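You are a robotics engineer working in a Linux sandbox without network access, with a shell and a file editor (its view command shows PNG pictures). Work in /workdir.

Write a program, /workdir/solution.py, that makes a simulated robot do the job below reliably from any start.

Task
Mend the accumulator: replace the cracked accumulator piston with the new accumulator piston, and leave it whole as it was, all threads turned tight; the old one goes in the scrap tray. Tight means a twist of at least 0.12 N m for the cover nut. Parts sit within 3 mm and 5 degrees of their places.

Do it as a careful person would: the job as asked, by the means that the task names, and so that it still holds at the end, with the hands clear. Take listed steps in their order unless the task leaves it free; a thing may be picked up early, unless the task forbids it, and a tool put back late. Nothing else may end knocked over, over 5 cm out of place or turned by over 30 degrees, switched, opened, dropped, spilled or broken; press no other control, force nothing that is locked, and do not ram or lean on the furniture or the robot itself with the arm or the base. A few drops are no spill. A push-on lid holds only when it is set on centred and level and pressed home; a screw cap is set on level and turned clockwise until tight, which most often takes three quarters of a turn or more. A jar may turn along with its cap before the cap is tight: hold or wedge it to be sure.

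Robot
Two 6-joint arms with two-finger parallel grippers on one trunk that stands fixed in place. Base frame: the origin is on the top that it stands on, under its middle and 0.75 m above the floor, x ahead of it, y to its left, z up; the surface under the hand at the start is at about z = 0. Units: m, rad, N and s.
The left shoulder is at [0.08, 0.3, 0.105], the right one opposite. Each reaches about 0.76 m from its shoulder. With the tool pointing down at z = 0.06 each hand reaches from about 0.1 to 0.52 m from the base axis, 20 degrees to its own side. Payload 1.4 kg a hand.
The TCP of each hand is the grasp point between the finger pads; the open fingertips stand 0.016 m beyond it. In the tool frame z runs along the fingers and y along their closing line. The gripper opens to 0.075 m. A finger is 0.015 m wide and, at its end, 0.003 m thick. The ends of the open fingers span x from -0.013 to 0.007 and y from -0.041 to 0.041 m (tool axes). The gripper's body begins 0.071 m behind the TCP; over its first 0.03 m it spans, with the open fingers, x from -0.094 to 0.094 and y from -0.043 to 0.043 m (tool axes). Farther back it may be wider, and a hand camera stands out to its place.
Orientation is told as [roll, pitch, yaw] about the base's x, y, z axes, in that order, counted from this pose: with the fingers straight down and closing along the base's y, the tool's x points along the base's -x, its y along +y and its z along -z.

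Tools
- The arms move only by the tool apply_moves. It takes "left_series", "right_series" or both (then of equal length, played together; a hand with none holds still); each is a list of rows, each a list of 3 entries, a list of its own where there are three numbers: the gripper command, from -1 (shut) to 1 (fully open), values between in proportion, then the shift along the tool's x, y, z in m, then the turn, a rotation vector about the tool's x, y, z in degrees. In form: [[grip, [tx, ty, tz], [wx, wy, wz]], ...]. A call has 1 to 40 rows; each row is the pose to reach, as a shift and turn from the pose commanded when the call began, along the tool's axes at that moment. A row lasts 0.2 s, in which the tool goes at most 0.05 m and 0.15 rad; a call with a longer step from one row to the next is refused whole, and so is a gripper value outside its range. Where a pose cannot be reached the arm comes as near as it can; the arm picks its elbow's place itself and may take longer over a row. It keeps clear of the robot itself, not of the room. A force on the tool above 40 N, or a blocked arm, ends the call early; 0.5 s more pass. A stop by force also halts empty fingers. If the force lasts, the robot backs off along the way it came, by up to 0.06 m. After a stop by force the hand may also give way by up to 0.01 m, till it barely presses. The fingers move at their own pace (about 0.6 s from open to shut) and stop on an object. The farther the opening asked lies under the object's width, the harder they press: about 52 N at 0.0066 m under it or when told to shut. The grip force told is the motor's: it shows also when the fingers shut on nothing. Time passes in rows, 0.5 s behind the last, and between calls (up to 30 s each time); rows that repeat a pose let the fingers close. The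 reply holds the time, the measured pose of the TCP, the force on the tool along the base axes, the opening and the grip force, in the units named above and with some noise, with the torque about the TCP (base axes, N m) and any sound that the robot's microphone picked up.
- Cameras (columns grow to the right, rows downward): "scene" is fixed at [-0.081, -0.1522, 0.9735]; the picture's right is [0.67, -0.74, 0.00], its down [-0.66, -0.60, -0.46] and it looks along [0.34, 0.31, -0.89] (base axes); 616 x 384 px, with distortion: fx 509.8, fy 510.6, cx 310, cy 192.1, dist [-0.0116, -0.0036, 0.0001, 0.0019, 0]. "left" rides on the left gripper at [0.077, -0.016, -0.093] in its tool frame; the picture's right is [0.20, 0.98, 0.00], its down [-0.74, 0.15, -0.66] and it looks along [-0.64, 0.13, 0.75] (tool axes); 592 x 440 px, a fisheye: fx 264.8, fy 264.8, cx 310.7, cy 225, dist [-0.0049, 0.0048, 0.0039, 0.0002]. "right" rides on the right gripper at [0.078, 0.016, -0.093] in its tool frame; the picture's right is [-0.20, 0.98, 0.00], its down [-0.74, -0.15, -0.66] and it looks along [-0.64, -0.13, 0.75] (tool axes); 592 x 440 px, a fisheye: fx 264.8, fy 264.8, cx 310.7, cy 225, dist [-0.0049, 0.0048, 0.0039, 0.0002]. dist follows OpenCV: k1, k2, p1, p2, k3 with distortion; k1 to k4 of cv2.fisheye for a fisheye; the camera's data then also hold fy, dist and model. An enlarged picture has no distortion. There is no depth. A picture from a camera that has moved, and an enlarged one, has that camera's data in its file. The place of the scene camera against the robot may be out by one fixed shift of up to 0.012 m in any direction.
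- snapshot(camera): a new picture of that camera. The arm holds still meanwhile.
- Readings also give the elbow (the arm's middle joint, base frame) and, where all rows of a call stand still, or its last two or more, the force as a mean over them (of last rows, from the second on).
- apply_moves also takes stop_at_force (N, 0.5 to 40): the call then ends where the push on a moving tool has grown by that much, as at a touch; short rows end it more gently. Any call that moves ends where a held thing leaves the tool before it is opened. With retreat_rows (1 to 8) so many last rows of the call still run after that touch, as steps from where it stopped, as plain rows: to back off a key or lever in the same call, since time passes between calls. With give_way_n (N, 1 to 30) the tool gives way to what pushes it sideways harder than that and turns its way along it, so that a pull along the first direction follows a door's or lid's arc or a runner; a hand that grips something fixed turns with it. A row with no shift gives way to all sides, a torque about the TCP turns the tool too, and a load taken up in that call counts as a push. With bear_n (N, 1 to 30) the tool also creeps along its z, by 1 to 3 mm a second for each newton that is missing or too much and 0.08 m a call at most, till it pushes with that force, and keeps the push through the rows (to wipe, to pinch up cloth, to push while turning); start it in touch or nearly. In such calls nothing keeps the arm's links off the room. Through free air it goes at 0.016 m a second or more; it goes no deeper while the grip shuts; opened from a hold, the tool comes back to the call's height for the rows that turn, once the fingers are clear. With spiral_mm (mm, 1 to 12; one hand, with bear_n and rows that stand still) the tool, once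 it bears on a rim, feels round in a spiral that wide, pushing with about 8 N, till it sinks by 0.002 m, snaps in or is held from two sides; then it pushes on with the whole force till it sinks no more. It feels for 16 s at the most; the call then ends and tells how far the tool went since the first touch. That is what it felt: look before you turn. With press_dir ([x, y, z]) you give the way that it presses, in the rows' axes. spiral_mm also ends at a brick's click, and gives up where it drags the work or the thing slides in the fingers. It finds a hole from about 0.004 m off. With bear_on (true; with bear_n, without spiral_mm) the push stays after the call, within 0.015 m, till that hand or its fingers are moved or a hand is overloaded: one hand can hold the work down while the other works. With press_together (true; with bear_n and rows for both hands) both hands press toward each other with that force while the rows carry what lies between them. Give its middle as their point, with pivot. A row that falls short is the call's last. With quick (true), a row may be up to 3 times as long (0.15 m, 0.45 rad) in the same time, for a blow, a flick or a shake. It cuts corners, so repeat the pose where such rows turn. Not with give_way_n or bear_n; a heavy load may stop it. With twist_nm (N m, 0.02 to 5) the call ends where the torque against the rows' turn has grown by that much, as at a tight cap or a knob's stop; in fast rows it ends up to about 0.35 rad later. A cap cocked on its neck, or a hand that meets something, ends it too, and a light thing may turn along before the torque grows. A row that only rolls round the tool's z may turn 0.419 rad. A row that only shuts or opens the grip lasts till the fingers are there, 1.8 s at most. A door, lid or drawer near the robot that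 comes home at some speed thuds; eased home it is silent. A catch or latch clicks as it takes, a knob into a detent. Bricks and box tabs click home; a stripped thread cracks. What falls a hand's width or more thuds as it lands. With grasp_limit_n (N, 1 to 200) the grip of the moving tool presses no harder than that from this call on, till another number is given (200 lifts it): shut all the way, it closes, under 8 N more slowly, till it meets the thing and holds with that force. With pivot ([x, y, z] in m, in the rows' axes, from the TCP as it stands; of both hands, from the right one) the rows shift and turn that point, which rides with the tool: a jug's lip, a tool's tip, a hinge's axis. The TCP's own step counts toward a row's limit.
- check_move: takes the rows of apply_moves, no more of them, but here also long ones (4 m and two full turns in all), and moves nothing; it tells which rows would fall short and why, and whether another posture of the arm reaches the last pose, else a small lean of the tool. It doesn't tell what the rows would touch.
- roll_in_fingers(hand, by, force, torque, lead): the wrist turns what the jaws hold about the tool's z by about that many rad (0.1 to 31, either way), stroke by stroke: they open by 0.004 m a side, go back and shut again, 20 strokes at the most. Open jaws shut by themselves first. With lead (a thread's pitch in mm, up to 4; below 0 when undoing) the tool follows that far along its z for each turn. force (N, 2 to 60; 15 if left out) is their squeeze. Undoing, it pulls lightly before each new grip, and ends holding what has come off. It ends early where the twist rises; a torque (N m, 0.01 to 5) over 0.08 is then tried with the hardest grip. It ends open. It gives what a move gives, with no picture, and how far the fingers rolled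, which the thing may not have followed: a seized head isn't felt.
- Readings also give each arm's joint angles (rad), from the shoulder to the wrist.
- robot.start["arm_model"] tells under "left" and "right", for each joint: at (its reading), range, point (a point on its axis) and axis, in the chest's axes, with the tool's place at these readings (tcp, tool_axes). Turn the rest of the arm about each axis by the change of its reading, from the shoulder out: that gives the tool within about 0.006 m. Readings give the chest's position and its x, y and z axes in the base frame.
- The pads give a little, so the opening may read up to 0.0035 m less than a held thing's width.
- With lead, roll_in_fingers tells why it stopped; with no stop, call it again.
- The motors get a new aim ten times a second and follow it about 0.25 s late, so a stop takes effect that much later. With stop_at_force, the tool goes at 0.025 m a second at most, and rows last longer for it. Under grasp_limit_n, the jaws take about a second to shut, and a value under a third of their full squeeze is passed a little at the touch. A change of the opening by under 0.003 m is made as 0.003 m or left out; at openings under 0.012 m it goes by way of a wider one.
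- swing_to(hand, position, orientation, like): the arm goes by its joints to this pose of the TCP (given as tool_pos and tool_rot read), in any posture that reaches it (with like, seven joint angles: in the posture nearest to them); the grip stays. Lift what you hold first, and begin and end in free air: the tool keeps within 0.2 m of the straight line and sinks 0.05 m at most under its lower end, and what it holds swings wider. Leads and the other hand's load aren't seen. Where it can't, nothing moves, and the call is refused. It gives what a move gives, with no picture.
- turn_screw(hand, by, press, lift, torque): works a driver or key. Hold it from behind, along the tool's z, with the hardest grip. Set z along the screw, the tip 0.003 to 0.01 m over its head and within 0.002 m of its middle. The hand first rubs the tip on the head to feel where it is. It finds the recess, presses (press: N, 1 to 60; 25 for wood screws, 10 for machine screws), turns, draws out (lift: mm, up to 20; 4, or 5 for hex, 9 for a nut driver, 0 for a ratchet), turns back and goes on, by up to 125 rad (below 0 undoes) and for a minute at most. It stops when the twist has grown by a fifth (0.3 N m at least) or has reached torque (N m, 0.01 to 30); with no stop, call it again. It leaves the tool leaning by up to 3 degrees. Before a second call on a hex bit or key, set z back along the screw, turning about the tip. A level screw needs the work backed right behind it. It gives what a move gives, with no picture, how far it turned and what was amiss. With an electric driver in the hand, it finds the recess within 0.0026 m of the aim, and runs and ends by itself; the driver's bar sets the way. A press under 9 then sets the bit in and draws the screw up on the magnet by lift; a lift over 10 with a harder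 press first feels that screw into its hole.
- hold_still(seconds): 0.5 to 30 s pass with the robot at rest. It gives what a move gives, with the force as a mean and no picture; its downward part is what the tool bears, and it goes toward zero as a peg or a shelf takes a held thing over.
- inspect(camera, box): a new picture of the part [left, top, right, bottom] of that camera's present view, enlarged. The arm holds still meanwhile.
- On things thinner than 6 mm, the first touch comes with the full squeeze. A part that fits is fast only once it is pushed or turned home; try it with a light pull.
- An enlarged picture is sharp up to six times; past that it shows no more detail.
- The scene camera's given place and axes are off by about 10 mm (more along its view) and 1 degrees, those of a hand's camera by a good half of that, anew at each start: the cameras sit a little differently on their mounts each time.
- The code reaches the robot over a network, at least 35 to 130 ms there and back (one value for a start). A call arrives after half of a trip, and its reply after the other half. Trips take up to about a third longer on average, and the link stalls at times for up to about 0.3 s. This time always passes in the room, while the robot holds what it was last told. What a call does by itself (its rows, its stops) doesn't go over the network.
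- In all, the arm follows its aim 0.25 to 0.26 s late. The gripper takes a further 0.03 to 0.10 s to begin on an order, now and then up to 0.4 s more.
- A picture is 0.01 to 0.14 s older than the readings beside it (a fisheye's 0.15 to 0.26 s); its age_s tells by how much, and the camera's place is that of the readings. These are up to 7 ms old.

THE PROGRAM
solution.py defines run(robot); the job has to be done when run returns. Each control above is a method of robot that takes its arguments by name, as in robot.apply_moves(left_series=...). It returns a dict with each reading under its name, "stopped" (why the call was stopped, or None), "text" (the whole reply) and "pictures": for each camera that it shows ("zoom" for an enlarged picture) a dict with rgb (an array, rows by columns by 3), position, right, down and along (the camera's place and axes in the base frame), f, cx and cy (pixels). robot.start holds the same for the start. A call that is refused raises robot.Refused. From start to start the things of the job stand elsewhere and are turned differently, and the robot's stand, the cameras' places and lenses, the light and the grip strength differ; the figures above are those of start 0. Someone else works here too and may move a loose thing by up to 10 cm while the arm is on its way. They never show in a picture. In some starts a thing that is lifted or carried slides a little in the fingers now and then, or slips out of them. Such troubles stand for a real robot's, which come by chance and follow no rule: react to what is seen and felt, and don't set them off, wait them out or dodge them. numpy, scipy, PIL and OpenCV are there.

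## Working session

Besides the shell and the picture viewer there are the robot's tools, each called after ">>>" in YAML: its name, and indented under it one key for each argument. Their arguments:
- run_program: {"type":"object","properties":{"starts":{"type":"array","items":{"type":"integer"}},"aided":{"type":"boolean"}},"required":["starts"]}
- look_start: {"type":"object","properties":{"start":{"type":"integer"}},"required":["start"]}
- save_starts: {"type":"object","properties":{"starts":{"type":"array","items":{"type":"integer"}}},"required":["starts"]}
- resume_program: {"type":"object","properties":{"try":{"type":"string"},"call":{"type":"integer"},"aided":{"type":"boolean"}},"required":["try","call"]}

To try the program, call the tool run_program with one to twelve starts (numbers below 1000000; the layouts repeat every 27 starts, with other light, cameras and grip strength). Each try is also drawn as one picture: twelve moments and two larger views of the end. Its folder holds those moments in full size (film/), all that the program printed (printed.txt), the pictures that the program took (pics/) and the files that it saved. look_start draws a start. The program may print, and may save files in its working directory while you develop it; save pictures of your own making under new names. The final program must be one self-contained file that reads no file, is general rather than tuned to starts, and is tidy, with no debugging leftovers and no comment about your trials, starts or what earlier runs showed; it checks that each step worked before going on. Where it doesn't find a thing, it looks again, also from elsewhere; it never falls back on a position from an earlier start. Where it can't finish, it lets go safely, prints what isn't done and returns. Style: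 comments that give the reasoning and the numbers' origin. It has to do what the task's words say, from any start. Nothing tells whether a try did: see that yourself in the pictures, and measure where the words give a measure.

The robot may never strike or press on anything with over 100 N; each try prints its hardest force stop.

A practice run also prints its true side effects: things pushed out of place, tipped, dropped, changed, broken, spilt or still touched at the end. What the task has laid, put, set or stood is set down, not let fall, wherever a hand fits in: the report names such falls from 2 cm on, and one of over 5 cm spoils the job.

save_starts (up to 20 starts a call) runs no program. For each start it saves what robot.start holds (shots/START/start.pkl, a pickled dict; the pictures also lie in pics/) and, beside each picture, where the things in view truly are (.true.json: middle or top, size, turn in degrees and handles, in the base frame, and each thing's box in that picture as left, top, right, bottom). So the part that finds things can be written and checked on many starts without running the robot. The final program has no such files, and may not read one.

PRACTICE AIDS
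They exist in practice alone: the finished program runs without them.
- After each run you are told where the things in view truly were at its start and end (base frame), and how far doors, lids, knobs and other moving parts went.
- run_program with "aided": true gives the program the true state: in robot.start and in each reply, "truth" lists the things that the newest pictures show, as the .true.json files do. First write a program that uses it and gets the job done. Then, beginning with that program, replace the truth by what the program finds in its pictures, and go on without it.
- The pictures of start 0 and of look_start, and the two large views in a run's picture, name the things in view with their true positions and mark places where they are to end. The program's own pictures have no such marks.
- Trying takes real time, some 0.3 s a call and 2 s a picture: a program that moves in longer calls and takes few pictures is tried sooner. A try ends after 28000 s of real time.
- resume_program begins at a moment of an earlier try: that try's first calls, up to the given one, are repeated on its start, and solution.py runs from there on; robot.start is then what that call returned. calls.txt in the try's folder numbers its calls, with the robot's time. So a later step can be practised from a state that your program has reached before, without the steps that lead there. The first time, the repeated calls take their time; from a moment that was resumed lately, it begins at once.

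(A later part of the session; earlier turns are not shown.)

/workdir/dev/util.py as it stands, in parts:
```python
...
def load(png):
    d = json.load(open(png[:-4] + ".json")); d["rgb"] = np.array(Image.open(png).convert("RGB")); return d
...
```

```bash
cd /workdir; sed -n 1,270p src/f_job.py
```

```text
# ---------------------------------------------------------------- the job

PITCH = 0.00125         # of the studs' thread
FREE = 0.067            # a nut's foot leaves the thread at this height, and still sits on the stud's plain tip
TWIST = 0.25            # N m: twice what is asked, since the reading is good to only about 0.1 N m
WRIST = 6.2             # N m per rad that the wrist's roll lags its aim (measured against a tight nut)


class Lost(Exception):
    """A part is not where it should be, so that its step begins anew; the text says what was noticed."""


class Job(Bench):
    """The steps of the repair, all with one arm."""

    # ---- getting about

    def go(self, *goals, **options):
        """A move through free air that has to arrive, load and all."""
        arrived = self.hand.move(*goals, **options)
        self.check_load()
        if not arrived:
            raise Stuck("the arm was stopped on its way: " + (self.hand.reply["stopped"] or "out of reach"))

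    def check_load(self):
        if self.load and self.hand.width < self.load.width[0] - 0.002:
            self.load.pose = flat(*self.hand.pose[:2, 3], 0, yaw_of(self.hand.pose @ self.held))
            self.load = None
            raise Lost("slipped from the fingers")

    def height(self):
        """The TCP's height for travel."""
        return TRAVEL + (max(self.held[2, 3], TIP) if self.load else TIP)

    def route(self, goal):
        """Up, over and down; nearer than 0.2 m to its foot the arm has no room to roll the hand."""
        chain, z = self.hand.chain, self.height()
        a, b = chain.polar(self.hand.pose), chain.polar(goal)
        top = [np.r_[u[:2], max(z, u[2]), u[3:]] for u in (a, b)]
        wide = [np.r_[u[0], 0.2, u[2:]] for u in top if u[1] < 0.2]
        return [chain.cartesian(u) for u in top[:1] + wide + top[1:]] + [goal]

    def travel(self, goal):
        way = self.route(goal)
        if self.hand.adrift:
            self.go(way[0], pace=0.015)
            self.hand.settle()
        self.go(*way, exact=True)

    def reach(self, goal, tolerance):
        """After an exact move: makes up for what the readings say is missing. Height matters less."""
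        for _ in range(3):
            if np.linalg.norm((goal - self.hand.pose)[:3, 3] * [1, 1, 0.6]) > tolerance:
                self.go(goal, pace=0.012, exact=True)

    def retract(self, hand, bearing=0.5):
        """Draws an arm in, 0.2 m from its foot and 0.2 m up, and turns it away from the middle."""
        u = hand.chain.polar(hand.pose)
        z, away = max(0.2, u[2]), bearing * np.sign(hand.chain.base[1])
        hand.move(*(hand.chain.cartesian(np.r_[b, r, z, 0, 0, roll])
                    for b, r, roll in ((u[0], u[1], u[5]), (u[0], 0.2, 0), (away, 0.2, 0))))

    def vantage(self, p, z=0.135):
        """A pose over p, or as near as the arm goes with its fingers down; the camera looks ahead."""
        chain = self.hand.chain
        return chain.cartesian(np.r_[chain.bearing(p), np.clip(chain.span(p), 0.21, 0.44), max(z, self.height()), 0, 0, 0])

    def fan(self, spans, first):
        """Points across the bench in front of the arm, those near first ahead."""
        chain = self.hand.chain
        points = [chain.cartesian(np.r_[b * np.sign(chain.base[1]), r, 0, 0, 0, 0])[:3, 3]
                  for r in spans for b in np.arange(-1.3, 1.1, 0.16 / r)]
        return sorted((p for p in points if p[0] < 0.42), key=lambda p: np.linalg.norm(p[:2] - first[:2]))

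    # ---- finding things

    def survey(self):
        """Finds the accumulator, picks the arm for it, and plans where each part is laid down."""
        hands = [Hand(self.robot, side) for side in ("left", "right")]
        for bearing in (0.5, 1.0, 0.0, None):
            if self.overview():
                break
            if bearing is None:
                raise Stuck("the accumulator is not to be seen")
            for hand in hands:
                self.retract(hand, bearing)
        # The left arm has the free side of the bench, so it takes the job unless it is clearly farther.
        self.hand, idle = sorted(hands, key=lambda h: h.chain.span(self.base[:3, 3]) - 0.02 * (h.side == "left"))
        self.retract(idle)
        hand, centre = self.hand, self.base[:3, 3]
        for p in [hand.pose[:3, 3]] + self.fan([0.26], centre):
            self.travel(self.vantage(p, 0.15))
            if hand.calibrate():
                break
        else:
            raise Stuck("the hand's camera does not make out the fingers")
        hand.grip(self.cover.opening)
        for roll in (0, 0.6, -0.6):
            self.travel(self.vantage(centre, 0.15) @ flat(0, 0, 0, roll))
            if self.anchor():
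                break
        else:
            raise Stuck("the accumulator cannot be made out")
        self.travel(self.vantage(self.base[:3, 3], 0.125))
        self.sight()
        for p in self.fan([0.29], centre):
            if hand.can(*self.route(self.vantage(p, 0.15))):
                self.travel(self.vantage(p, 0.15))
                self.chart(hand.look(p, 0.15))
                if self.plan(self.nuts + [self.cover, self.spring]) > 0.025:
                    break
        if not self.places:
            raise Stuck("there is no room to lay the parts down")

    def find(self, thing):
        """Looks for a thing where it last was, then 12 cm round that, then all over the bench."""
        last = self.base[:3, 3] if thing.pose is None else thing.pose[:3, 3]
        points = self.fan([0.23, 0.38], last)
        for k, p in enumerate(points if thing.pose is None else [last] + points):
            goal = self.vantage(p)
            if self.hand.can(*self.route(goal)):
                self.travel(goal)
                view = self.hand.look(np.r_[p[:2], 0], 0.12 + 0.5 * thing.shape.radius)
                if self.spot(view, thing, p, (0.02, 0.12) if p is last else (0.12,)):
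                    return
        raise Stuck(f"the {thing.name} is not to be found")

    # ---- taking things

    def stances(self, p, opening, thing, least=0.0, flats=None):
        """Poses for the hand at p that leave it room and are in reach, the most natural first.

        Far out the fingers have to lean. They lean about their closing line, so that they still
        lie flat against an upright part.
        """
        bearing, options = self.hand.chain.bearing(p), []
        for lean in (0, 0.12, 0.24, 0.36, 0.48, 0.6):
            for roll in np.arange(-3, 4) * np.pi / 6:
                yaw = bearing + roll + (0 if flats is None else wrap(flats - bearing - roll, np.pi / 3))
                T = stance(p, yaw, lean)
                room = self.clearance(T, opening, thing)
                if lean >= least and room > 0.002 and self.hand.holds(raised(T, 0.012)):
                    options.append((abs(yaw - bearing) + 5 * lean + 200 * max(0.012 - room, 0), yaw, lean))
        for _, yaw, lean in sorted(options):
            if self.hand.can(*self.route(stance(p, yaw, lean))):
                return yaw, lean
        raise Stuck(f"the hand cannot get at the {thing.name}")

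    def shut(self, thing):
        """Closes on a part; False, with the fingers open again, if the width is not the part's."""
        hand = self.hand
        hand.grip(thing.width[0])       # shut all the way at once, a finger would strike a fixed part with 40 N
        hand.grip(0)
        say("   shut", thing.name, hand.width, hand.reply[hand.side + "_grip_force"])  #D
        if not thing.width[0] <= hand.width <= thing.width[1]:
            hand.grip(thing.opening)
            return False
        # The pads centre the part, and a turn that leaves it looking the same is of no account.
        self.load, self.gripped = thing, inv(hand.pose) @ thing.pose
        self.gripped[1, 3] = 0
        self.held = self.gripped
        return True

    def lift(self):
        """Draws the load straight up, slowly while it may still be in its guide."""
        start = self.hand.pose
        self.hand.move(raised(start, 0.03), pace=0.006, swing=0.1)
        self.load.fitted = False
        self.check_load()
        if self.hand.pose[2, 3] < start[2, 3] + 0.02:
            raise Stuck(f"the {self.load.name} does not come away")

    def take_out(self, thing, least=0.0):
        """Takes a part from its seat in the accumulator."""
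        hand, thing.pose = self.hand, self.base @ thing.seat
        p = thing.pose[:3, 3] + (0, 0, thing.grip)
        hand.grip(thing.opening)
        bearing = hand.chain.bearing(p)
        for roll in (0, 0.5, -0.5, 1, -1):
            goal = stance(p, bearing + roll, least)
            if hand.can(*self.route(goal)):
                break
        self.travel(raised(goal, 0.03))
        self.reach(raised(goal, 0.03), 0.003)
        if self.at_seat(self.sight(), thing):
            self.reach(raised(goal, 0.003), 0.001)
            self.sight()
            self.reach(goal, 0.0008)
            if self.shut(thing):
                return self.lift()
        raise Stuck(f"the {thing.name} is not where it belongs")

    def pick_up(self, thing, least=0.0):
        """Takes a part from the table. It may be moved as the hand comes, so each look must agree with the last."""
        hand = self.hand
        for _ in range(5):
            opening = thing.opening + 0.008
            hand.grip(opening)
            self.find(thing)
            up = np.array([0, 0, thing.grip])
            yaw, lean = self.stances(thing.pose[:3, 3] + up, opening, thing, least,
                                     yaw_of(thing.pose) if thing in self.nuts else None)
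            self.travel(stance(thing.pose[:3, 3] + up + (0, 0, 0.035), yaw, lean))
            for rise, allowed in ((0.035, 0.015), (0.008, 0.005)):
                before = thing.pose
                self.reach(stance(before[:3, 3] + up + (0, 0, rise), yaw, lean), 0.002)
                view = hand.look(put(before, thing.shape.middle), thing.shape.radius + 0.035)
                if not self.spot(view, thing, before[:3, 3], (allowed,)) or apart(before, thing.pose) > allowed:
                    break
                if thing in self.nuts:
                    yaw += wrap(yaw_of(thing.pose) - yaw, thing.period)
            else:
                self.reach(stance(thing.pose[:3, 3] + up, yaw, lean), 0.0008)
                if self.shut(thing):
                    return self.lift()
        raise Stuck(f"the {thing.name} cannot be picked up")

    # ---- putting things down

    def carrying(self, place, yaw):
        """The pose in which the hand faces yaw and has its load upright at a place."""
        level = flat(*place[:3, 3]) @ inv(self.held)
        return flat(*place[:3, 3], yaw - heading(level)) @ inv(self.held)

    def hold_over(self, place):
        """The most natural pose that holds the load at a place, with room for the hand."""
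        bearing, options = self.hand.chain.bearing(place[:3, 3]), []
        for roll in np.arange(-3, 4) * np.pi / 6:
            T = self.carrying(place, bearing + roll)
            room = self.clearance(T, self.load.opening, self.tray)
            options.append((abs(roll) + 200 * max(0.012 - room, 0) + 2 * (not self.hand.holds(T)), roll, T))
        for _, _, T in sorted(options):
            if self.hand.can(*self.route(T)):
                return T
        raise Stuck(f"there is no way to bring the {self.load.name} to its place")

    def press(self, goal, beyond=0.005):
        """Lowers the load to just beyond goal, and tells how far above that aim it came to rest.

        The arm gives about 2 N per mm, so this is a light touch that needs no force reading.
        """
        aim = raised(goal, -beyond)
        self.hand.move(aim, pace=0.004, swing=0.1)
        self.check_load()
        return self.hand.pose[2, 3] - aim[2, 3]

    def let_go(self):
        """Eases the push, opens, and rises clear of the part."""
        hand, thing = self.hand, self.load
        hand.move(hand.pose)
        thing.pose, self.load = hand.pose @ self.held, None
        hand.grip(thing.opening)
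        self.go(raised(hand.pose, 0.03), pace=0.01)
        return thing

    def set_down(self, place):
        """Stands the load on the table or in the tray, feeling for the surface; True if it is seen there."""
        goal = self.hold_over(place)
        self.travel(raised(goal, 0.03))
        self.measure(self.hand.look(put(self.hand.pose @ self.held, self.load.shape.middle), self.load.shape.radius + 0.03))
        goal = self.carrying(place, heading(goal))
        self.reach(raised(goal, 0.014), 0.0015)
        for depth in np.arange(-0.001, 0.025, 0.005):
            short = self.press(goal, depth)
            say("   set down", depth, "short %.1f" % (short * 1000), self.hand.reply[self.hand.side + "_contact_force"])  #D
            if short > 0.003:
                break
        self.let_go()
```

```bash
cd /workdir; sed -n 270,510p src/f_job.py; cat dev/dbg2.py dev/ed.py
```

```text
        self.let_go()

    def lay(self, thing):
        """Lays a part on its planned place, or on another if something has been put there since."""
        for _ in range(3):
            place = self.places[thing]
            self.travel(self.vantage(place[:3, 3]))
            self.chart(self.hand.look(place[:3, 3], 0.13))
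            under = np.linalg.norm(self.cells - place[:3, 3], axis=1) < thing.shape.radius + 0.012
            say("   place bare %.2f" % self.bare[under].mean())  #D
            if self.bare[under].mean() > 0.93:
                break
            if not self.plan([t for t in self.places if t.fitted or t is thing]):
                raise Stuck(f"there is no room for the {thing.name}")
        self.set_down(self.places[thing])
        self.spot(self.hand.look(thing.pose[:3, 3], thing.shape.radius + 0.04), thing, thing.pose[:3, 3], (0.01,))

    def scrap(self, thing):
        """Stands a part in the middle of the tray."""
        for _ in range(4):
            self.find(self.tray)
            before = self.tray.pose
            self.travel(raised(self.hold_over(raised(before, TRAY_FLOOR)), 0.06))
            view = self.hand.look(before[:3, 3], 0.1)
            if self.spot(view, self.tray, before[:3, 3], (0.02,)) and apart(before, self.tray.pose) < 0.012:
                break
        else:
            raise Stuck("the scrap tray does not stay put")
        self.set_down(raised(self.tray.pose, TRAY_FLOOR))
        view = self.hand.look(thing.pose[:3, 3], 0.1)
        if not (self.spot(view, thing, thing.pose[:3, 3], (0.01,), False)
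                and self.spot(view, self.tray, thing.pose[:3, 3], (0.02,)) and apart(thing.pose, self.tray.pose) < 0.03):
            raise Lost("is not seen in the tray")

    def insert(self, thing, mouth, yaw=None):
        """Brings the load over its seat by sight, and lowers it past the mouth (a height) till it sits.

        Depth along the line of sight is the least sure, so after a miss it tries to both sides of that first.
        """
        hand, seat = self.hand, self.base @ thing.seat
        rest = FREE if thing in self.nuts else seat[2, 3]
        if yaw is None:
            yaw = heading(self.hold_over(raised(seat, mouth + 0.005 - seat[2, 3])))

        def goal(z, shift=(0, 0)):
            place = flat(*seat[:2, 3], z, yaw) @ flat(*shift)
            if thing is not self.cover:
                return self.carrying(place, yaw)
            options = [flat(*place[:3, 3], yaw_of(seat) + k * THIRD) @ inv(self.held) for k in range(3)]
            return min(options, key=lambda T: abs(wrap(heading(T) - yaw)))

        self.travel(goal(TRAVEL))
        self.sight()
        for shift in np.array([(0, 0), (0, 0), (1, 0), (-1, 0), (0, 1), (0, -1), (2, 0), (-2, 0)]) * 0.0012:
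            for _ in range(3):
                self.reach(goal(mouth + 0.004, shift), 0.0005)
                self.sight()
                off = (hand.pose - goal(mouth + 0.004, shift))[:3, 3]
                say("   off", (off * 1000).round(1))  #D
                if np.linalg.norm(off[:2]) < 0.0006:
                    break
            self.press(goal(mouth, shift))
            foot = (hand.pose @ self.held)[2, 3]
            say("   entered to %.1f" % ((mouth - foot) * 1000), hand.reply[hand.side + "_contact_force"])  #D
            if foot < mouth - 0.0025:
                self.press(goal(rest), 0.003)
                self.sight()
                foot = (hand.pose @ self.held)[2, 3]
                say("   above its seat %.1f" % ((foot - rest) * 1000), hand.reply[hand.side + "_contact_force"])  #D
                if foot < rest + 0.0025:
                    return
            hand.move(raised(hand.pose, mouth + 0.008 - foot), pace=0.006, swing=0.1)
        raise Stuck(f"the {thing.name} does not go into its place")

    def fit_part(self, thing, mouth):
        self.insert(thing, mouth)
        self.let_go()
        thing.pose = self.base @ thing.seat
        thing.fitted = self.at_seat(self.sight(), thing)
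        if not thing.fitted:
            raise Lost("does not sit in its place")

    # ---- the nuts

    def window(self, nut, flats):
        """The two ends (yaws) of the longest stroke that the arm has at a stud, best with the pads on flats."""
        p = put(self.base, nut.seat[:3, 3]) + (0, 0, nut.grip)
        bearing = self.hand.chain.bearing(p)
        # The wrist rolls 2.06 rad either way. Strokes are whole sixths of a turn, which keeps the flats in line.
        strokes = [(low, span) for span in (np.pi, THIRD, np.pi / 3) for low in np.arange(-1.9, 1.9 - span, 0.1)]
        for low, span in sorted(strokes, key=lambda s: 4 * abs(wrap(bearing + s[0] - flats, np.pi / 3))
                                + 0.5 * abs(s[0] + s[1] / 2) - 3 * s[1]):
            if self.hand.can(*self.route(stance(p, bearing + low)), stance(p, bearing + low + span)):
                say("   window", np.degrees([low, span, wrap(bearing + low - flats, np.pi / 3)]).round())  #D
                return bearing + low, bearing + low + span
        raise Stuck("the hand has no room to turn a nut")

    def come_down_on(self, nut, yaw):
        """From just over a nut: sees how high it stands, and shuts on it."""
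        hand = self.hand
        for _ in range(3):
            if self.at_seat(self.sight(), nut, FREE - DECK):
                p = np.r_[put(self.base, nut.seat[:3, 3])[:2], nut.pose[2, 3] + nut.grip]
                self.reach(stance(p + (0, 0, 0.013), yaw), 0.002)
                hand.move(stance(p, yaw), pace=0.008)
                say("   down", ((hand.pose[:3, 3] - p) * 1000).round(1))  #D
                if hand.pose[2, 3] < p[2] + 0.003 and self.shut(nut):
                    return p
            self.go(stance(put(self.base, nut.seat[:3, 3]) + (0, 0, nut.grip + 0.025), yaw), pace=0.01, exact=True)
        raise Stuck("a nut is not on its stud as it should be")

    def roll_back(self, nut, p, start, end):
        """Opens, and goes back for the next stroke high enough for the fingers to pass the cover's boss."""
        self.load = None
        self.hand.grip(nut.opening)
        if self.hand.adrift:
            self.travel(stance(p + (0, 0, 0.013), start))
        else:
            self.go(stance(p + (0, 0, 0.013), end), stance(p + (0, 0, 0.013), start), swing=0.33, exact=True)

    def unscrew(self, nut):
        """Undoes a nut stroke by stroke, and ends holding it above its stud."""
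        hand = self.hand
        hand.grip(nut.opening)
        low, high = self.window(nut, yaw_of(nut.pose))
        self.travel(stance(nut.pose[:3, 3] + (0, 0, nut.grip + 0.025), low))
        rise = PITCH * (high - low) / (2 * np.pi)
        for _ in range(int(1.5 * (FREE - DECK) / rise)):
            p = self.come_down_on(nut, low)
            hand.move(stance(p + (0, 0, rise), high), swing=0.3)
            if nut.pose[2, 3] + rise > FREE - 0.002:
                # A pull of 6 mm is some 10 N: a nut still on the thread lets the readings rise by 1 mm.
                start = hand.pose
                hand.move(raised(start, 0.006))
                say("   pull %.1f" % ((hand.pose - start)[2, 3] * 1000))  #D
                if hand.pose[2, 3] > start[2, 3] + 0.003:
                    return self.lift()
                hand.move(start)
            self.roll_back(nut, p, low, high)
        raise Stuck("a nut does not come off")

    def tight(self):
        """After a stop on torque: whether the nut stands a steady twist well over the 0.12 N m asked."""
        hand = self.hand
        for _ in range(4):
            # The wrist's own friction makes up as much as 0.12 N m of the reading.
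            twist = hand.reply[hand.side + "_moment"][2]
            say("   twist", twist)  #D
            if twist > 0.32:
                hand.twist(-twist / WRIST)
                return True
            hand.twist(np.clip((0.4 - twist) / WRIST, 0.02, 0.09))
        return False

    def screw_on(self, nut):
        """Sets the nut in the fingers on its stud and turns it down tight."""
        hand = self.hand
        low, high = self.window(nut, hand.chain.bearing(put(self.base, nut.seat[:3, 3])) + np.pi / 2)
        self.insert(nut, STUD_TOP, high)
        nut.fitted, nut.pose = True, hand.pose @ self.held
        drop = PITCH * (high - low) / (2 * np.pi)
        p = np.r_[put(self.base, nut.seat[:3, 3])[:2], hand.pose[2, 3] - 0.001]
        for _ in range(int(1.6 * (FREE - DECK) / drop)):
            # A fast stroke would run 0.35 rad past the stop, so the last ones are slow.
            close = nut.pose[2, 3] - drop < DECK + 0.0013
            ended = not hand.move(stance(p - (0, 0, drop), low), swing=0.13 if close else 0.3, twist_nm=TWIST)
            done = ended and nut.pose[2, 3] - drop < DECK + 0.002 and self.tight()
            self.roll_back(nut, p, high, low)
            if done:
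                self.at_seat(self.sight(), nut, FREE - DECK)
                return
            p = self.come_down_on(nut, high)
        raise Stuck("a nut does not turn tight")

    # ---- the whole

    def lean_for(self, p):
        """The least lean with which the arm stands a piston at p."""
        yaw, p = self.hand.chain.bearing(p), np.r_[p[:2], self.old.grip + 0.025]
        return next((lean for lean in (0, 0.12, 0.24, 0.36) if self.hand.holds(stance(p, yaw, lean))), 0.48)

    def shift(self, thing, put_away, least=0.0):
        """Takes a part from wherever it is and puts it away; begins anew if it slips from the fingers."""
        for _ in range(4):
            try:
                stage("take " + thing.name, self)  #D
                if not thing.fitted:
                    self.pick_up(thing, least)
                elif thing in self.nuts:
                    self.unscrew(thing)
                else:
                    self.take_out(thing, least)
                stage("put " + thing.name, self)  #D
                return put_away(thing)
            except Lost as what:
                print(f"The {thing.name} {what}; looking for it.")
                stage("slipped " + thing.name, self)  #D
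                self.hand.grip(thing.opening)
                self.travel(self.vantage(self.base[:3, 3], 0.125))
                thing.fitted = False
                view = self.sight()
                thing.fitted = self.at_seat(view, thing, (FREE - DECK) * (thing in self.nuts))
        raise Stuck(f"the {thing.name} keeps getting lost")

    def steps(self):
        """The job's steps, each with its name."""
        yield "finding the accumulator", self.survey
        for nut in self.nuts:
            yield "undoing a cover nut", lambda nut=nut: self.shift(nut, self.lay)
        yield "taking off the cover", lambda: self.shift(self.cover, self.lay)
        yield "taking out the spring", lambda: self.shift(self.spring, self.lay)
        yield "scrapping the cracked piston", lambda: self.shift(
            self.old, self.scrap, 0 if self.tray.pose is None else self.lean_for(self.tray.pose[:3, 3]))
        yield "fitting the new piston", lambda: self.shift(self.new, lambda t: self.fit_part(t, SEAT))
        yield "fitting the spring", lambda: self.shift(self.spring, lambda t: self.fit_part(t, PISTON_Z + 0.044))
        yield "fitting the cover", lambda: self.shift(self.cover, lambda t: self.fit_part(t, STUD_TOP))
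        for nut in self.nuts:
            yield "tightening a cover nut", lambda nut=nut: self.shift(nut, self.screw_on)


def run(robot):
    job = Job(robot)
    steps = list(job.steps())
    for k, (name, action) in enumerate(steps):
        try:
            action()
        except (Stuck, robot.Refused) as trouble:
            print(f"Stopped while {name}: {trouble}. Not done:", "; ".join(name for name, _ in steps[k:]))
            break
    else:
        print("The accumulator is mended and the cracked piston is in the scrap tray.")
    if job.hand:
        job.retract(job.hand)
    stage("end", job)  #D

# ---- development aids
import pickle, traceback, time as _time
np.set_printoptions(precision=4, suppress=True, linewidth=160)
LOG, TRACE, CALL0 = [], open("trace.txt", "w"), 0
def mm(T): return " ".join("%.1f" % x for x in np.r_[T[:3, 3] * 1000, np.degrees(gap(T)[3:])])
def say(*a): print(len(LOG) - 1 + CALL0, *a, file=TRACE, flush=True)
def note(tag, rating, T):
    say("     ", tag, "%.2f/%.2f" % (rating, SHOWN), mm(T)); LOG[-1][2].setdefault("notes", []).append((tag, rating, T))
def freeze(job):
    robot = job.robot; job.robot = None; h = job.hand
    if h: h.robot = None; keep = h.reply; h.reply = {k: v for k, v in keep.items() if k != "pictures"}
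    def enc(o):
        if isinstance(o, Shape): return ("#shape", [k for k in ("NUT", "COVER", "SPRING", "PISTON", "TRAY") if globals()[k] is o][0])
        if callable(o): return ("#shape", o.__name__)
        if isinstance(o, Thing): return ("#thing", job.things.index(o))
        if isinstance(o, (Hand, Chain)): return ("#obj", type(o).__name__, enc(o.__dict__))
        if isinstance(o, dict): return ("#dict", [(enc(k), np.zeros(v.shape[:2] + (0,)) if isinstance(k, str) and k == "rgb" else enc(v)) for k, v in o.items()])
        if isinstance(o, list): return [enc(x) for x in o]
        return o
    out = pickle.dumps((enc({k: v for k, v in job.__dict__.items() if k != "cells"}), [enc(t.__dict__) for t in job.things]))
    job.robot = robot
    if h: h.robot = robot; h.reply = keep
    return out
def thaw(robot, data):
    job = Job(robot); state, things = pickle.loads(data); T = list(job.things)
    def dec(o):
        if isinstance(o, tuple) and o and isinstance(o[0], str) and o[0][0] == "#":
            if o[0] == "#shape": return globals()[o[1]]
            if o[0] == "#thing": return T[o[1]]
            if o[0] == "#dict": return {dec(k): dec(v) for k, v in o[1]}
            x = globals()[o[1]].__new__(globals()[o[1]]); x.__dict__.update(dec(o[2])); return x
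        if isinstance(o, list): return [dec(x) for x in o]
        return o
    for t, d in zip(T, things):
        d = dec(d); t.__dict__.update({k: v for k, v in d.items() if k not in ("grip", "opening", "width", "tint", "shape")})
    job.__dict__.update(dec(state)); job.robot = robot
    if job.hand: job.hand.robot = robot
    return job
STATES = {}
def stage(tag, job):
    t = next((l[2]["time"] for l in LOG[::-1] if "time" in l[2]), 0)
    say("==", tag, "t", t); STATES[len(LOG) - 1 + CALL0] = (tag, freeze(job)); pickle.dump(STATES, open("states.pkl", "wb"))
class Rec:
    def __init__(s, r):
        s._r = r; s.start = r.start; s.Refused = r.Refused; LOG.append(("start", {}, s._strip(r.start))); s.last = {}
    def _strip(s, d):
        return {k: ({c: {a: b for a, b in p.items() if a != "rgb"} for c, p in v.items()} if k == "pictures" else v) for k, v in d.items()}
    def __getattr__(s, n):
        def f(**kw):
            try:
                r = getattr(s._r, n)(**kw)
            except s.Refused as e:
                LOG.append((n, kw, {"refused": str(e)})); say("   !! refused", n, e); raise
            LOG.append((n, kw, s._strip(r)))
            for l in r["text"].split("\n"):
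                if n != "check_move" and any(k in l for k in ("out of reach", "stopped", "sound", "heard")) or (n == "swing_to" and ":" not in l[:22]): say("   !!", l[:170])
            ts = [t for t in r.get("truth") or [] if "centre" in t and any(k in t["name"] for k in ("accumulator", "nut", "narrow", "tray"))]
            new = {(t["name"], tuple(t["centre"]), t["yaw"], t["tilt"]) for t in ts}
            if n == "inspect":
                for k in sorted(new - set(s.last)): say("         true", k[0], (np.array(k[1]) * 1000).round().astype(int).tolist(), k[2], k[3]); s.last[k] = 1
            return r
        return f
_look = Hand.look
def _look2(self, at, radius):
    v = _look(self, at, radius); LOG[-1][2].update(view=v.pose, hand=self.pose, width=self.width); return v
Hand.look = _look2
_fingers = make_fingers
def make_fingers(w):
    s = _fingers(w); s.w = w; return s
def shape_name(s): return getattr(s, "w", None) if hasattr(s, "w") else [k for k in ("NUT", "COVER", "SPRING", "PISTON", "TRAY", "STEM", "OPEN_BODY", "CLOSED_BODY") if globals()[k] is s][0]
_search = search
def search(view, shape, poses, shifts, pitch, sigma, tint=None, alone=True, tries=3):
    T, r = _search(view, shape, poses, shifts, pitch, sigma, tint, alone, tries)
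    pts = put(T, view.outline(shape, T)[0]); global SHOWN; SHOWN = view.shows(pts).mean() if len(pts) else 0
    LOG[-1][2].setdefault("searches", []).append(dict(pose=view.pose, blockers=[(shape_name(s), B) for s, B in view.blockers], shape=shape_name(shape), poses=poses, shifts=shifts.astype(np.float32) if len(shifts) < 40000 else None, pitch=pitch, sigma=sigma, tint=tint and tint.__name__, alone=alone, tries=tries, T=T, rating=r, shown=SHOWN))
    return T, r
_run = run
def run(robot):
    try:
        main(Rec(robot))
    except Exception:
        print(traceback.format_exc()[-900:]); say(traceback.format_exc())
    finally:
        pickle.dump(LOG, open("log.pkl", "wb")); TRACE.close()
def main(robot): _run(robot)
def sub(p, *pairs):
    s=open(p).read()
    for a,b in zip(pairs[::2],pairs[1::2]):
        assert s.count(a)==1,(p,a,s.count(a))
        s=s.replace(a,b)
    open(p,'w').write(s)
def cut(p,a,b,new):
    s=open(p).read(); i=s.index(a); j=s.index(b,i); open(p,'w').write(s[:i]+new+s[j:])
A_,B_,C_,D_,E_,F_=['/workdir/src/'+n+'.py' for n in 'a_geom b_shapes c_vision d_arm e_bench f_job'.split()]
```

```bash
cd /workdir; for s in 8 11 12; do echo "=== $s"; ls runs/025_start$s; cat runs/025_start$s/printed.txt; tail -32 runs/025_start$s/trace.txt | cut -c1-170; done
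```

```text
=== 8
calls.txt
film
film.png
log.pkl
pics
printed.txt
solution.py
states.pkl
trace.txt
Stopped while scrapping the cracked piston: the arm was stopped on its way: out of reach. Not done: scrapping the cracked piston; fitting the new piston; fitting the spring; fitting the cover; tightening a cover nut; tightening a cover nut; tightening a cover nut
394          true accumulator cover [270, 434, 15] 6.0 0
394       spot cover 10 0.76/0.88 268.5 419.2 -0.0 0.7 0.3 95.9
394 == take spring t 665.9
398          true cracked accumulator piston [185, 30, 50] -90.0 0
398          true narrow spring [185, 30, 61] -90.0 0
398       sight 0.83/0.93 0.1 -0.5 0.7 0.0 0.0 -0.1
398       seat spring 0.60/0.80 -0.2 0.3 -0.2 -0.1 -0.0 0.0
400       sight 0.76/0.81 -0.1 0.5 -0.2 0.0 -0.0 0.1
403    shut spring 0.0228 50.4
404 == put spring t 682.9
406          true narrow spring [263, 151, 122] -61.0 1
406    place bare 1.00
409          true narrow spring [264, 150, 47] -61.0 0
409       held spring 0.63/0.67 -0.0 0.3 27.7 -0.3 -0.0 -66.7
411    set down -0.001 short -0.6 [0.8, 1.1, 2.8]
412    set down 0.004 short 2.7 [1.3, -1.1, 6.2]
413    set down 0.009000000000000001 short 7.5 [3.0, -1.8, 10.8]
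417          true narrow spring [264, 150, 15] -61.0 0
417       spot spring 10 0.91/1.00 259.1 149.7 -0.7 -0.0 0.1 29.7
417 == take cracked piston t 700.3
421       sight 0.83/0.96 -0.1 -0.3 0.2 -0.1 0.2 0.0
421       seat cracked piston 0.81/1.00 0.0 -0.1 0.1 0.0 -0.0 -0.0
424       sight 0.79/0.85 0.0 -0.5 -0.2 0.1 -0.1 -0.0
427    shut cracked piston 0.0146 52.4
428 == put cracked piston t 717.2
431          true cracked accumulator piston [108, -140, 117] -109.0 3
431       spot scrap tray 20 0.84/0.82 95.6 -144.1 -3.4 0.1 0.0 11.4
434          true cracked accumulator piston [104, -144, 78] -109.0 1
434       spot scrap tray 20 0.86/0.84 95.8 -144.0 -1.7 -0.0 0.2 11.5
436    !! left hand out of reach, approached as far as the arm can: row 4 (row 4: the arm would meet the other arm; short by 0.004 m and 0.017 rad)
437    !! left hand out of reach, approached as far as the arm can: row 1 (row 1: the arm would meet the other arm; short by 0.045 m and 0.14 rad)
437 == end t 728.7
=== 11
calls.txt
film
film.png
log.pkl
pics
printed.txt
solution.py
states.pkl
trace.txt
Stopped while undoing a cover nut: a nut is not on its stud as it should be. Not done: undoing a cover nut; taking off the cover; taking out the spring; scrapping the cracked piston; fitting the new piston; fitting the spring; fitting the cover; tightening a cover nut; tightening a cover nut; tightening a cover nut
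222    pull 0.2
226          true cover nut [208, 126, 71] 85.0 0
226       sight 0.55/0.73 0.0 -0.2 0.1 0.0 -0.1 -0.0
226       seat cover nut 0.79/1.00 -0.0 -0.3 6.9 0.1 0.0 -4.1
227    down [-0.3  0.4 -0.2]
229    shut cover nut 0.0142 44.0
231    pull 0.4
235          true cover nut [208, 126, 72] -96.0 0
235       sight 0.61/0.73 0.6 0.2 0.1 -0.1 0.0 0.1
235       seat cover nut 0.88/1.00 0.0 -0.3 7.6 0.1 0.0 -6.6
236    down [ 0.1  0.4 -0.8]
238    shut cover nut 0.0142 46.4
240    pull 8.3
241 == put cover nut t 408.6
243          true cover nut [321, 521, 122] 72.0 2
243    place bare 0.98
246          true cover nut [326, 523, 41] 72.0 3
246       held cover nut 0.58/0.55 -1.0 0.2 19.9 0.8 -0.2 -119.5
248    set down -0.001 short 0.6 [-0.4, -0.5, 1.0]
249    set down 0.004 short 1.2 [-3.1, -1.0, 3.2]
250    set down 0.009000000000000001 short 5.9 [1.6, 1.9, 6.9]
254          true cover nut [325, 521, 6] 72.0 0
254       spot cover nut 10 0.92/1.00 308.3 525.8 -1.8 1.0 -0.8 161.8
254 == take cover nut t 427.4
255    window [-109.  180.    9.]
257       sight 0.60/0.97 0.6 0.1 0.4 0.5 -0.1 -0.1
257       seat cover nut 0.26/0.57 -0.1 0.5 -0.9 -0.0 -0.0 15.5
259       sight 0.60/0.97 -0.1 -0.9 0.1 -0.1 0.0 -0.0
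259       seat cover nut 0.20/0.55 -0.1 0.4 -0.7 -0.0 -0.0 16.1
261       sight 0.60/0.97 -0.2 0.2 -0.6 0.1 0.1 -0.0
261       seat cover nut 0.23/0.56 -0.2 0.4 -0.3 -0.0 -0.0 15.9
263 == end t 448.7
=== 12
calls.txt
film
film.png
log.pkl
pics
printed.txt
solution.py
states.pkl
trace.txt
Stopped while fitting the cover: the accumulator cannot be made out. Not done: fitting the cover; tightening a cover nut; tightening a cover nut; tightening a cover nut
533          true narrow spring [285, 30, 93] -89.0 1
533       sight 0.63/0.88 0.7 0.0 -0.5 0.0 -0.1 -0.1
533       held spring 0.65/0.68 -0.6 0.5 28.4 0.1 1.1 69.8
533    off [0.8 0.2 1.3]
537          true narrow spring [284, 28, 92] -89.0 1
537       sight 0.63/0.89 -0.2 -0.6 0.1 -0.1 -0.0 0.1
537       held spring 0.62/0.68 -0.6 0.4 28.4 0.5 0.9 69.8
537    off [ 0.3 -1.3 -0. ]
538    entered to 6.1 [1.2, 0.6, 2.6]
540          true narrow spring [284, 31, 61] -89.0 1
540       sight 0.60/0.84 -0.1 0.2 0.2 0.2 -0.1 -0.1
540       held spring 0.48/0.52 -0.2 0.4 28.4 0.7 1.2 69.8
540    above its seat -0.9 [-1.1, 2.3, 3.9]
544          true narrow spring [284, 30, 61] -89.0 0
544       sight 0.61/0.89 -1.0 -0.6 0.9 0.0 -0.1 0.2
544       seat spring 0.56/0.80 0.4 -0.3 -1.1 0.1 0.0 -0.0
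544 == take cover t 896.2
548       spot cover 20 0.89/1.00 286.1 211.1 -3.9 0.2 0.6 -92.1
551       spot cover 15 0.82/0.97 286.1 209.5 -3.5 0.3 0.5 -92.0
553       spot cover 5 0.73/0.88 285.2 209.8 -3.3 0.4 0.7 -91.8
556    shut cover 0.0372 52.5
557 == put cover t 914.8
560          true accumulator cover [299, 31, 114] -90.0 0
560       sight 0.40/0.42 2.1 1.4 -1.4 -0.2 -0.7 -0.2
560       sight 0.41/0.42 1.0 1.5 -0.6 0.1 0.5 -0.0
560       held cover 0.72/0.84 -0.0 0.2 26.8 -0.0 0.6 70.4
564          true accumulator cover [298, 29, 92] -90.0 1
564       sight 0.38/0.36 -0.8 0.4 -0.3 0.1 0.1 0.1
564       sight 0.38/0.36 -0.8 0.4 -0.3 0.1 0.1 0.1
565       sight 0.37/0.37 -1.1 -0.9 0.0 -0.0 0.0 0.0
565       sight 0.37/0.37 -1.0 -0.9 -0.1 -0.1 -0.1 0.0
566 == end t 933.1
```

```bash
cd /workdir; grep -H -e "slipped" -e "held thing" -e "!!" runs/025_start*/trace.txt | grep -v "torque\|twist" | cut -c1-220 | head -60; cat runs/025_start*/printed.txt | sort | uniq -c
```

```text
runs/025_start2/trace.txt:655    !! left hand out of reach, approached as far as the arm can: row 1 (row 1: the arm can't take that pose from this posture; short by 0.0 m and 0.052 rad)
runs/025_start2/trace.txt:735    !! left hand out of reach, approached as far as the arm can: row 1 (row 1: the arm can't take that pose from this posture; short by 0.0 m and 0.052 rad)
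runs/025_start8/trace.txt:436    !! left hand out of reach, approached as far as the arm can: row 4 (row 4: the arm would meet the other arm; short by 0.004 m and 0.017 rad)
runs/025_start8/trace.txt:437    !! left hand out of reach, approached as far as the arm can: row 1 (row 1: the arm would meet the other arm; short by 0.045 m and 0.14 rad)
      1 Stopped while fitting the cover: the accumulator cannot be made out. Not done: fitting the cover; tightening a cover nut; tightening a cover nut; tightening a cover nut
      1 Stopped while scrapping the cracked piston: the arm was stopped on its way: out of reach. Not done: scrapping the cracked piston; fitting the new piston; fitting the spring; fitting the cover; tightening a cover nut; tightening a cover nut; tightening a cover nut
      1 Stopped while undoing a cover nut: a nut is not on its stud as it should be. Not done: undoing a cover nut; taking off the cover; taking out the spring; scrapping the cracked piston; fitting the new piston; fitting the spring; fitting the cover; tightening a cover nut; tightening a cover nut; tightening a cover nut
      9 The accumulator is mended and the cracked piston is in the scrap tray.
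```

```bash
cd /workdir; cat dev/show.py; python3 dev/show.py 025_start11 226,257,259 3 0.9
```

```text
exec(open('/workdir/dev/lib.py').read())
run='runs/'+sys.argv[1]; want=[int(x) for x in sys.argv[2].split(',')]
L,P=pics(run); P=dict(P)
ims=[]
for i in want:
    im=P[i]['rgb'].copy(); cv2.putText(im,str(i),(5,25),0,0.8,(0,255,0),2); ims.append(im)
tile(ims,int(sys.argv[3]) if len(sys.argv)>3 else 3,'v/show.png',float(sys.argv[4]) if len(sys.argv)>4 else 0.8)
```

View /workdir/v/show.png

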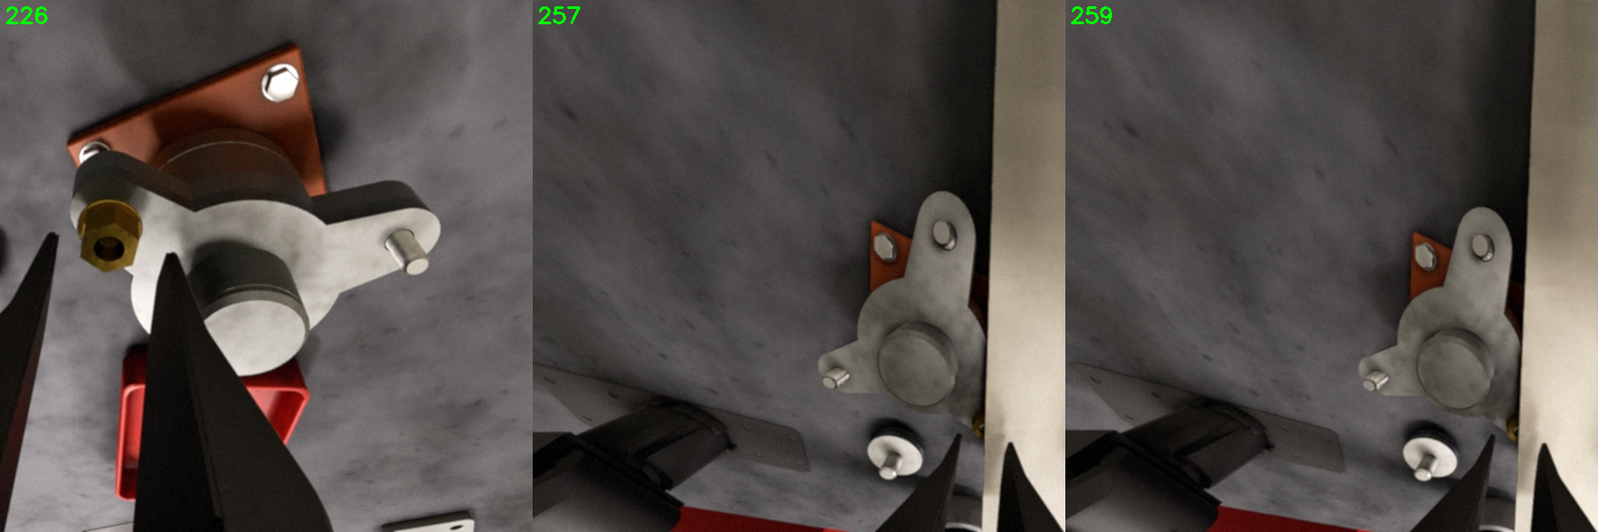

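View /workdir/runs/025_start11/film.png

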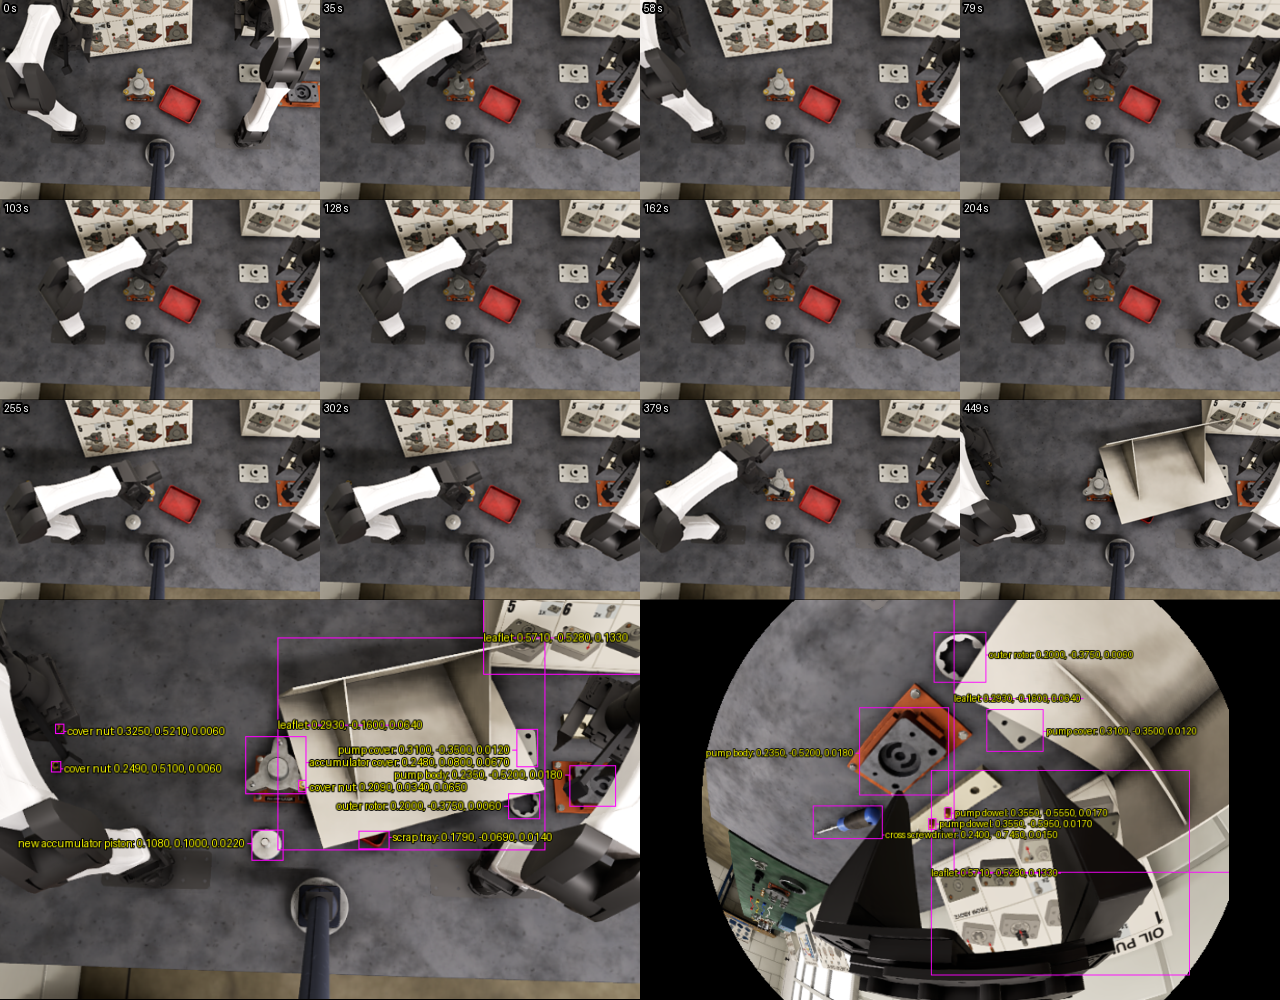

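```bash
cd /workdir; cat dev/c2.py; python3 dev/c2.py 025_start11 240 258; ls shots; python3 - <<'E'
import json,glob
d=json.load(open(glob.glob('shots/11/pics/*scene*.true.json')[0]))
for t in (d if isinstance(d,list) else d.get('things',d)): print(t)
E
```

```text
exec(open('/workdir/dev/lib.py').read())
run='runs/'+sys.argv[1]; a,b=int(sys.argv[2]),int(sys.argv[3]); side=sys.argv[4] if len(sys.argv)>4 else 'left'
L=pickle.load(open(run+'/log.pkl','rb'))
for i in range(a,min(b+1,len(L))):
    n,kw,r=L[i]
    if side+'_tool_pos' in r:
        rows=kw.get(side+'_series')
        print(i,n,len(rows) if rows else '',(np.array(r[side+'_tool_pos'])*1000).round(1),np.degrees(r[side+'_tool_rot']).round(1),r[side+'_contact_force'],r[side+'_moment'],r[side+'_grip_width'], r.get('stopped') or '')
    else: print(i,n, mm(r['hand']) if 'hand' in r else '')
240 apply_moves 2 [204.2 117.2 102.4] [-5.7  1.3 54.7] [-0.6, 0.4, -3.3] [-0.02, -0.06, -0.05] 0.0142 
241 apply_moves 6 [202.4 119.  134.5] [-6.4  1.4 54.8] [-1.5, 1.2, -2.9] [0.01, -0.09, -0.07] 0.0142 
242 apply_moves 28 [319.3 528.5 136.1] [-0.2 -3.9 42.7] [-1.3, -0.7, -1.3] [-0.04, 0.02, -0.05] 0.0142 
243 inspect [308.1, 523.5, 134.1, 64.1, -168.0, -0.5]
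244 check_move 
245 apply_moves 12 [323.3 532.   54.6] [-0.7 -4.2 42.8] [-0.6, 0.6, 2.5] [-0.09, 0.04, -0.03] 0.0142 
246 inspect [311.4, 526.4, 52.4, -64.1, 167.9, -0.1]
247 apply_moves 7 [321.8 530.2  36.7] [-0.1 -3.4 43.1] [-0.9, 0.8, 1.5] [-0.1, -0.03, -0.09] 0.0142 
248 apply_moves 5 [321.9 530.1  23.6] [-0.4 -3.7 42.8] [-0.4, -0.5, 1.0] [0.0, 0.1, 0.06] 0.0142 
249 apply_moves 3 [322.  530.   19.2] [-0.4 -3.6 43. ] [-3.1, -1.0, 3.2] [-0.02, 0.0, -0.05] 0.0142 
250 apply_moves 3 [321.5 530.8  18.9] [-0.3 -3.7 43. ] [1.6, 1.9, 6.9] [-0.05, 0.11, -0.03] 0.0142 
251 apply_moves 2 [321.6 530.5  19.1] [-0.3 -3.6 43. ] [-1.3, 0.2, 4.6] [0.01, -0.02, -0.08] 0.0142 
252 apply_moves 1 [321.4 530.8  18.2] [-0.4 -3.8 43.1] [-0.5, 1.3, 3.2] [-0.04, 0.04, -0.07] 0.0282 
253 apply_moves 4 [320.7 530.2  47.8] [-0.4 -3.8 43.2] [-0.9, 0.7, -2.9] [0.06, -0.01, -0.03] 0.0282 
254 inspect [308.8, 524.6, 45.8, 64.7, -167.7, -0.1]
255 check_move 
256 apply_moves 32 [199.6  22.8 105.7] [   3.9   -0.2 -170.4] [1.1, 1.5, 1.5] [0.01, 0.07, -0.08] 0.0282 
257 inspect [198.3, 34.0, 102.3, -179.5, -13.6, 0.7]
258 apply_moves 6 [202.   22.9 108.3] [   3.4    0.5 -169.9] [1.3, 0.6, 2.1] [0.07, 0.06, -0.07] 0.0282 
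0
1
10
11
12
13
14
15
16
17
18
19
2
20
21
22
23
24
25
26
3
4
5
6
7
8
9
{'name': 'new accumulator piston', 'centre': [0.108, 0.1, 0.022], 'size': [0.055, 0.055, 0.044], 'yaw': -155.0, 'tilt': 0, 'foot_top_z': [0.0, 0.044], 'box': [242, 221, 272, 250]}
{'name': 'accumulator cover', 'centre': [0.248, 0.08, 0.067], 'size': [0.116, 0.104, 0.03], 'yaw': -90.0, 'tilt': 0, 'foot_top_z': [0.052, 0.082], 'box': [236, 131, 299, 186]}
{'name': 'cover nut', 'centre': [0.288, 0.08, 0.065], 'size': [0.019, 0.019, 0.011], 'yaw': -90.0, 'tilt': 0, 'foot_top_z': [0.059, 0.07], 'box': [264, 131, 275, 142]}
{'name': 'cover nut', 'centre': [0.208, 0.126, 0.065], 'size': [0.019, 0.019, 0.011], 'yaw': -90.0, 'tilt': 0, 'foot_top_z': [0.059, 0.07], 'box': [237, 172, 248, 182]}
{'name': 'cover nut', 'centre': [0.209, 0.034, 0.065], 'size': [0.019, 0.019, 0.011], 'yaw': -90.0, 'tilt': 0, 'foot_top_z': [0.059, 0.07], 'box': [287, 173, 297, 184]}
{'name': 'scrap tray', 'top': [0.179, -0.069, 0.004], 'size': [0.12, 0.09], 'yaw': 64.0}
{'name': 'pump cover', 'centre': [0.31, -0.35, 0.012], 'size': [0.11, 0.072, 0.024], 'yaw': -90.0, 'tilt': 0, 'foot_top_z': [0.0, 0.024], 'box': [459, 123, 503, 160]}
{'name': 'outer rotor', 'centre': [0.2, -0.375, 0.006], 'size': [0.056, 0.056, 0.012], 'yaw': -90.0, 'tilt': 0, 'foot_top_z': [0.0, 0.012]}
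{'name': 'leaflet', 'centre': [0.488, 0.11, 0.133], 'size': [0.42, 0.193, 0.265], 'yaw': -80.0, 'tilt': 0, 'foot_top_z': [0.0, 0.265], 'box': [135, -5, 371, 109]}
{'name': 'leaflet', 'centre': [0.564, -0.52, 0.133], 'size': [0.42, 0.193, 0.265], 'yaw': -90.0, 'tilt': 0, 'foot_top_z': [0.0, 0.265], 'box': [460, -4, 624, 73]}
{'name': 'pump dowel', 'centre': [0.355, -0.555, 0.017], 'size': [0.01, 0.01, 0.026], 'yaw': -90.0, 'tilt': 0, 'foot_top_z': [0.004, 0.03]}
{'name': 'pump body', 'centre': [0.235, -0.52, 0.018], 'size': [0.11, 0.072, 0.024], 'yaw': -90.0, 'tilt': 0, 'foot_top_z': [0.006, 0.03], 'box': [549, 159, 614, 199]}
{'name': 'pump dowel', 'centre': [0.355, -0.595, 0.017], 'size': [0.01, 0.01, 0.026], 'yaw': -90.0, 'tilt': 0, 'foot_top_z': [0.004, 0.03], 'box': [608, 117, 618, 125]}
{'name': 'inner rotor', 'centre': [0.365, 0.6, 0.028], 'size': [0.039, 0.035, 0.056], 'yaw': -92.0, 'tilt': 0, 'foot_top_z': [0.0, 0.056], 'box': [2, 90, 26, 111]}
{'name': 'scrap tray', 'centre': [0.179, -0.069, 0.014], 'size': [0.13, 0.1, 0.028], 'yaw': 64.0, 'tilt': 0, 'foot_top_z': [0.0, 0.028], 'box': [306, 163, 387, 239]}
{'name': 'pump screw', 'centre': [0.355, -0.635, 0.014], 'size': [0.011, 0.011, 0.02], 'yaw': -90.0, 'tilt': 0, 'foot_top_z': [0.004, 0.024]}
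```

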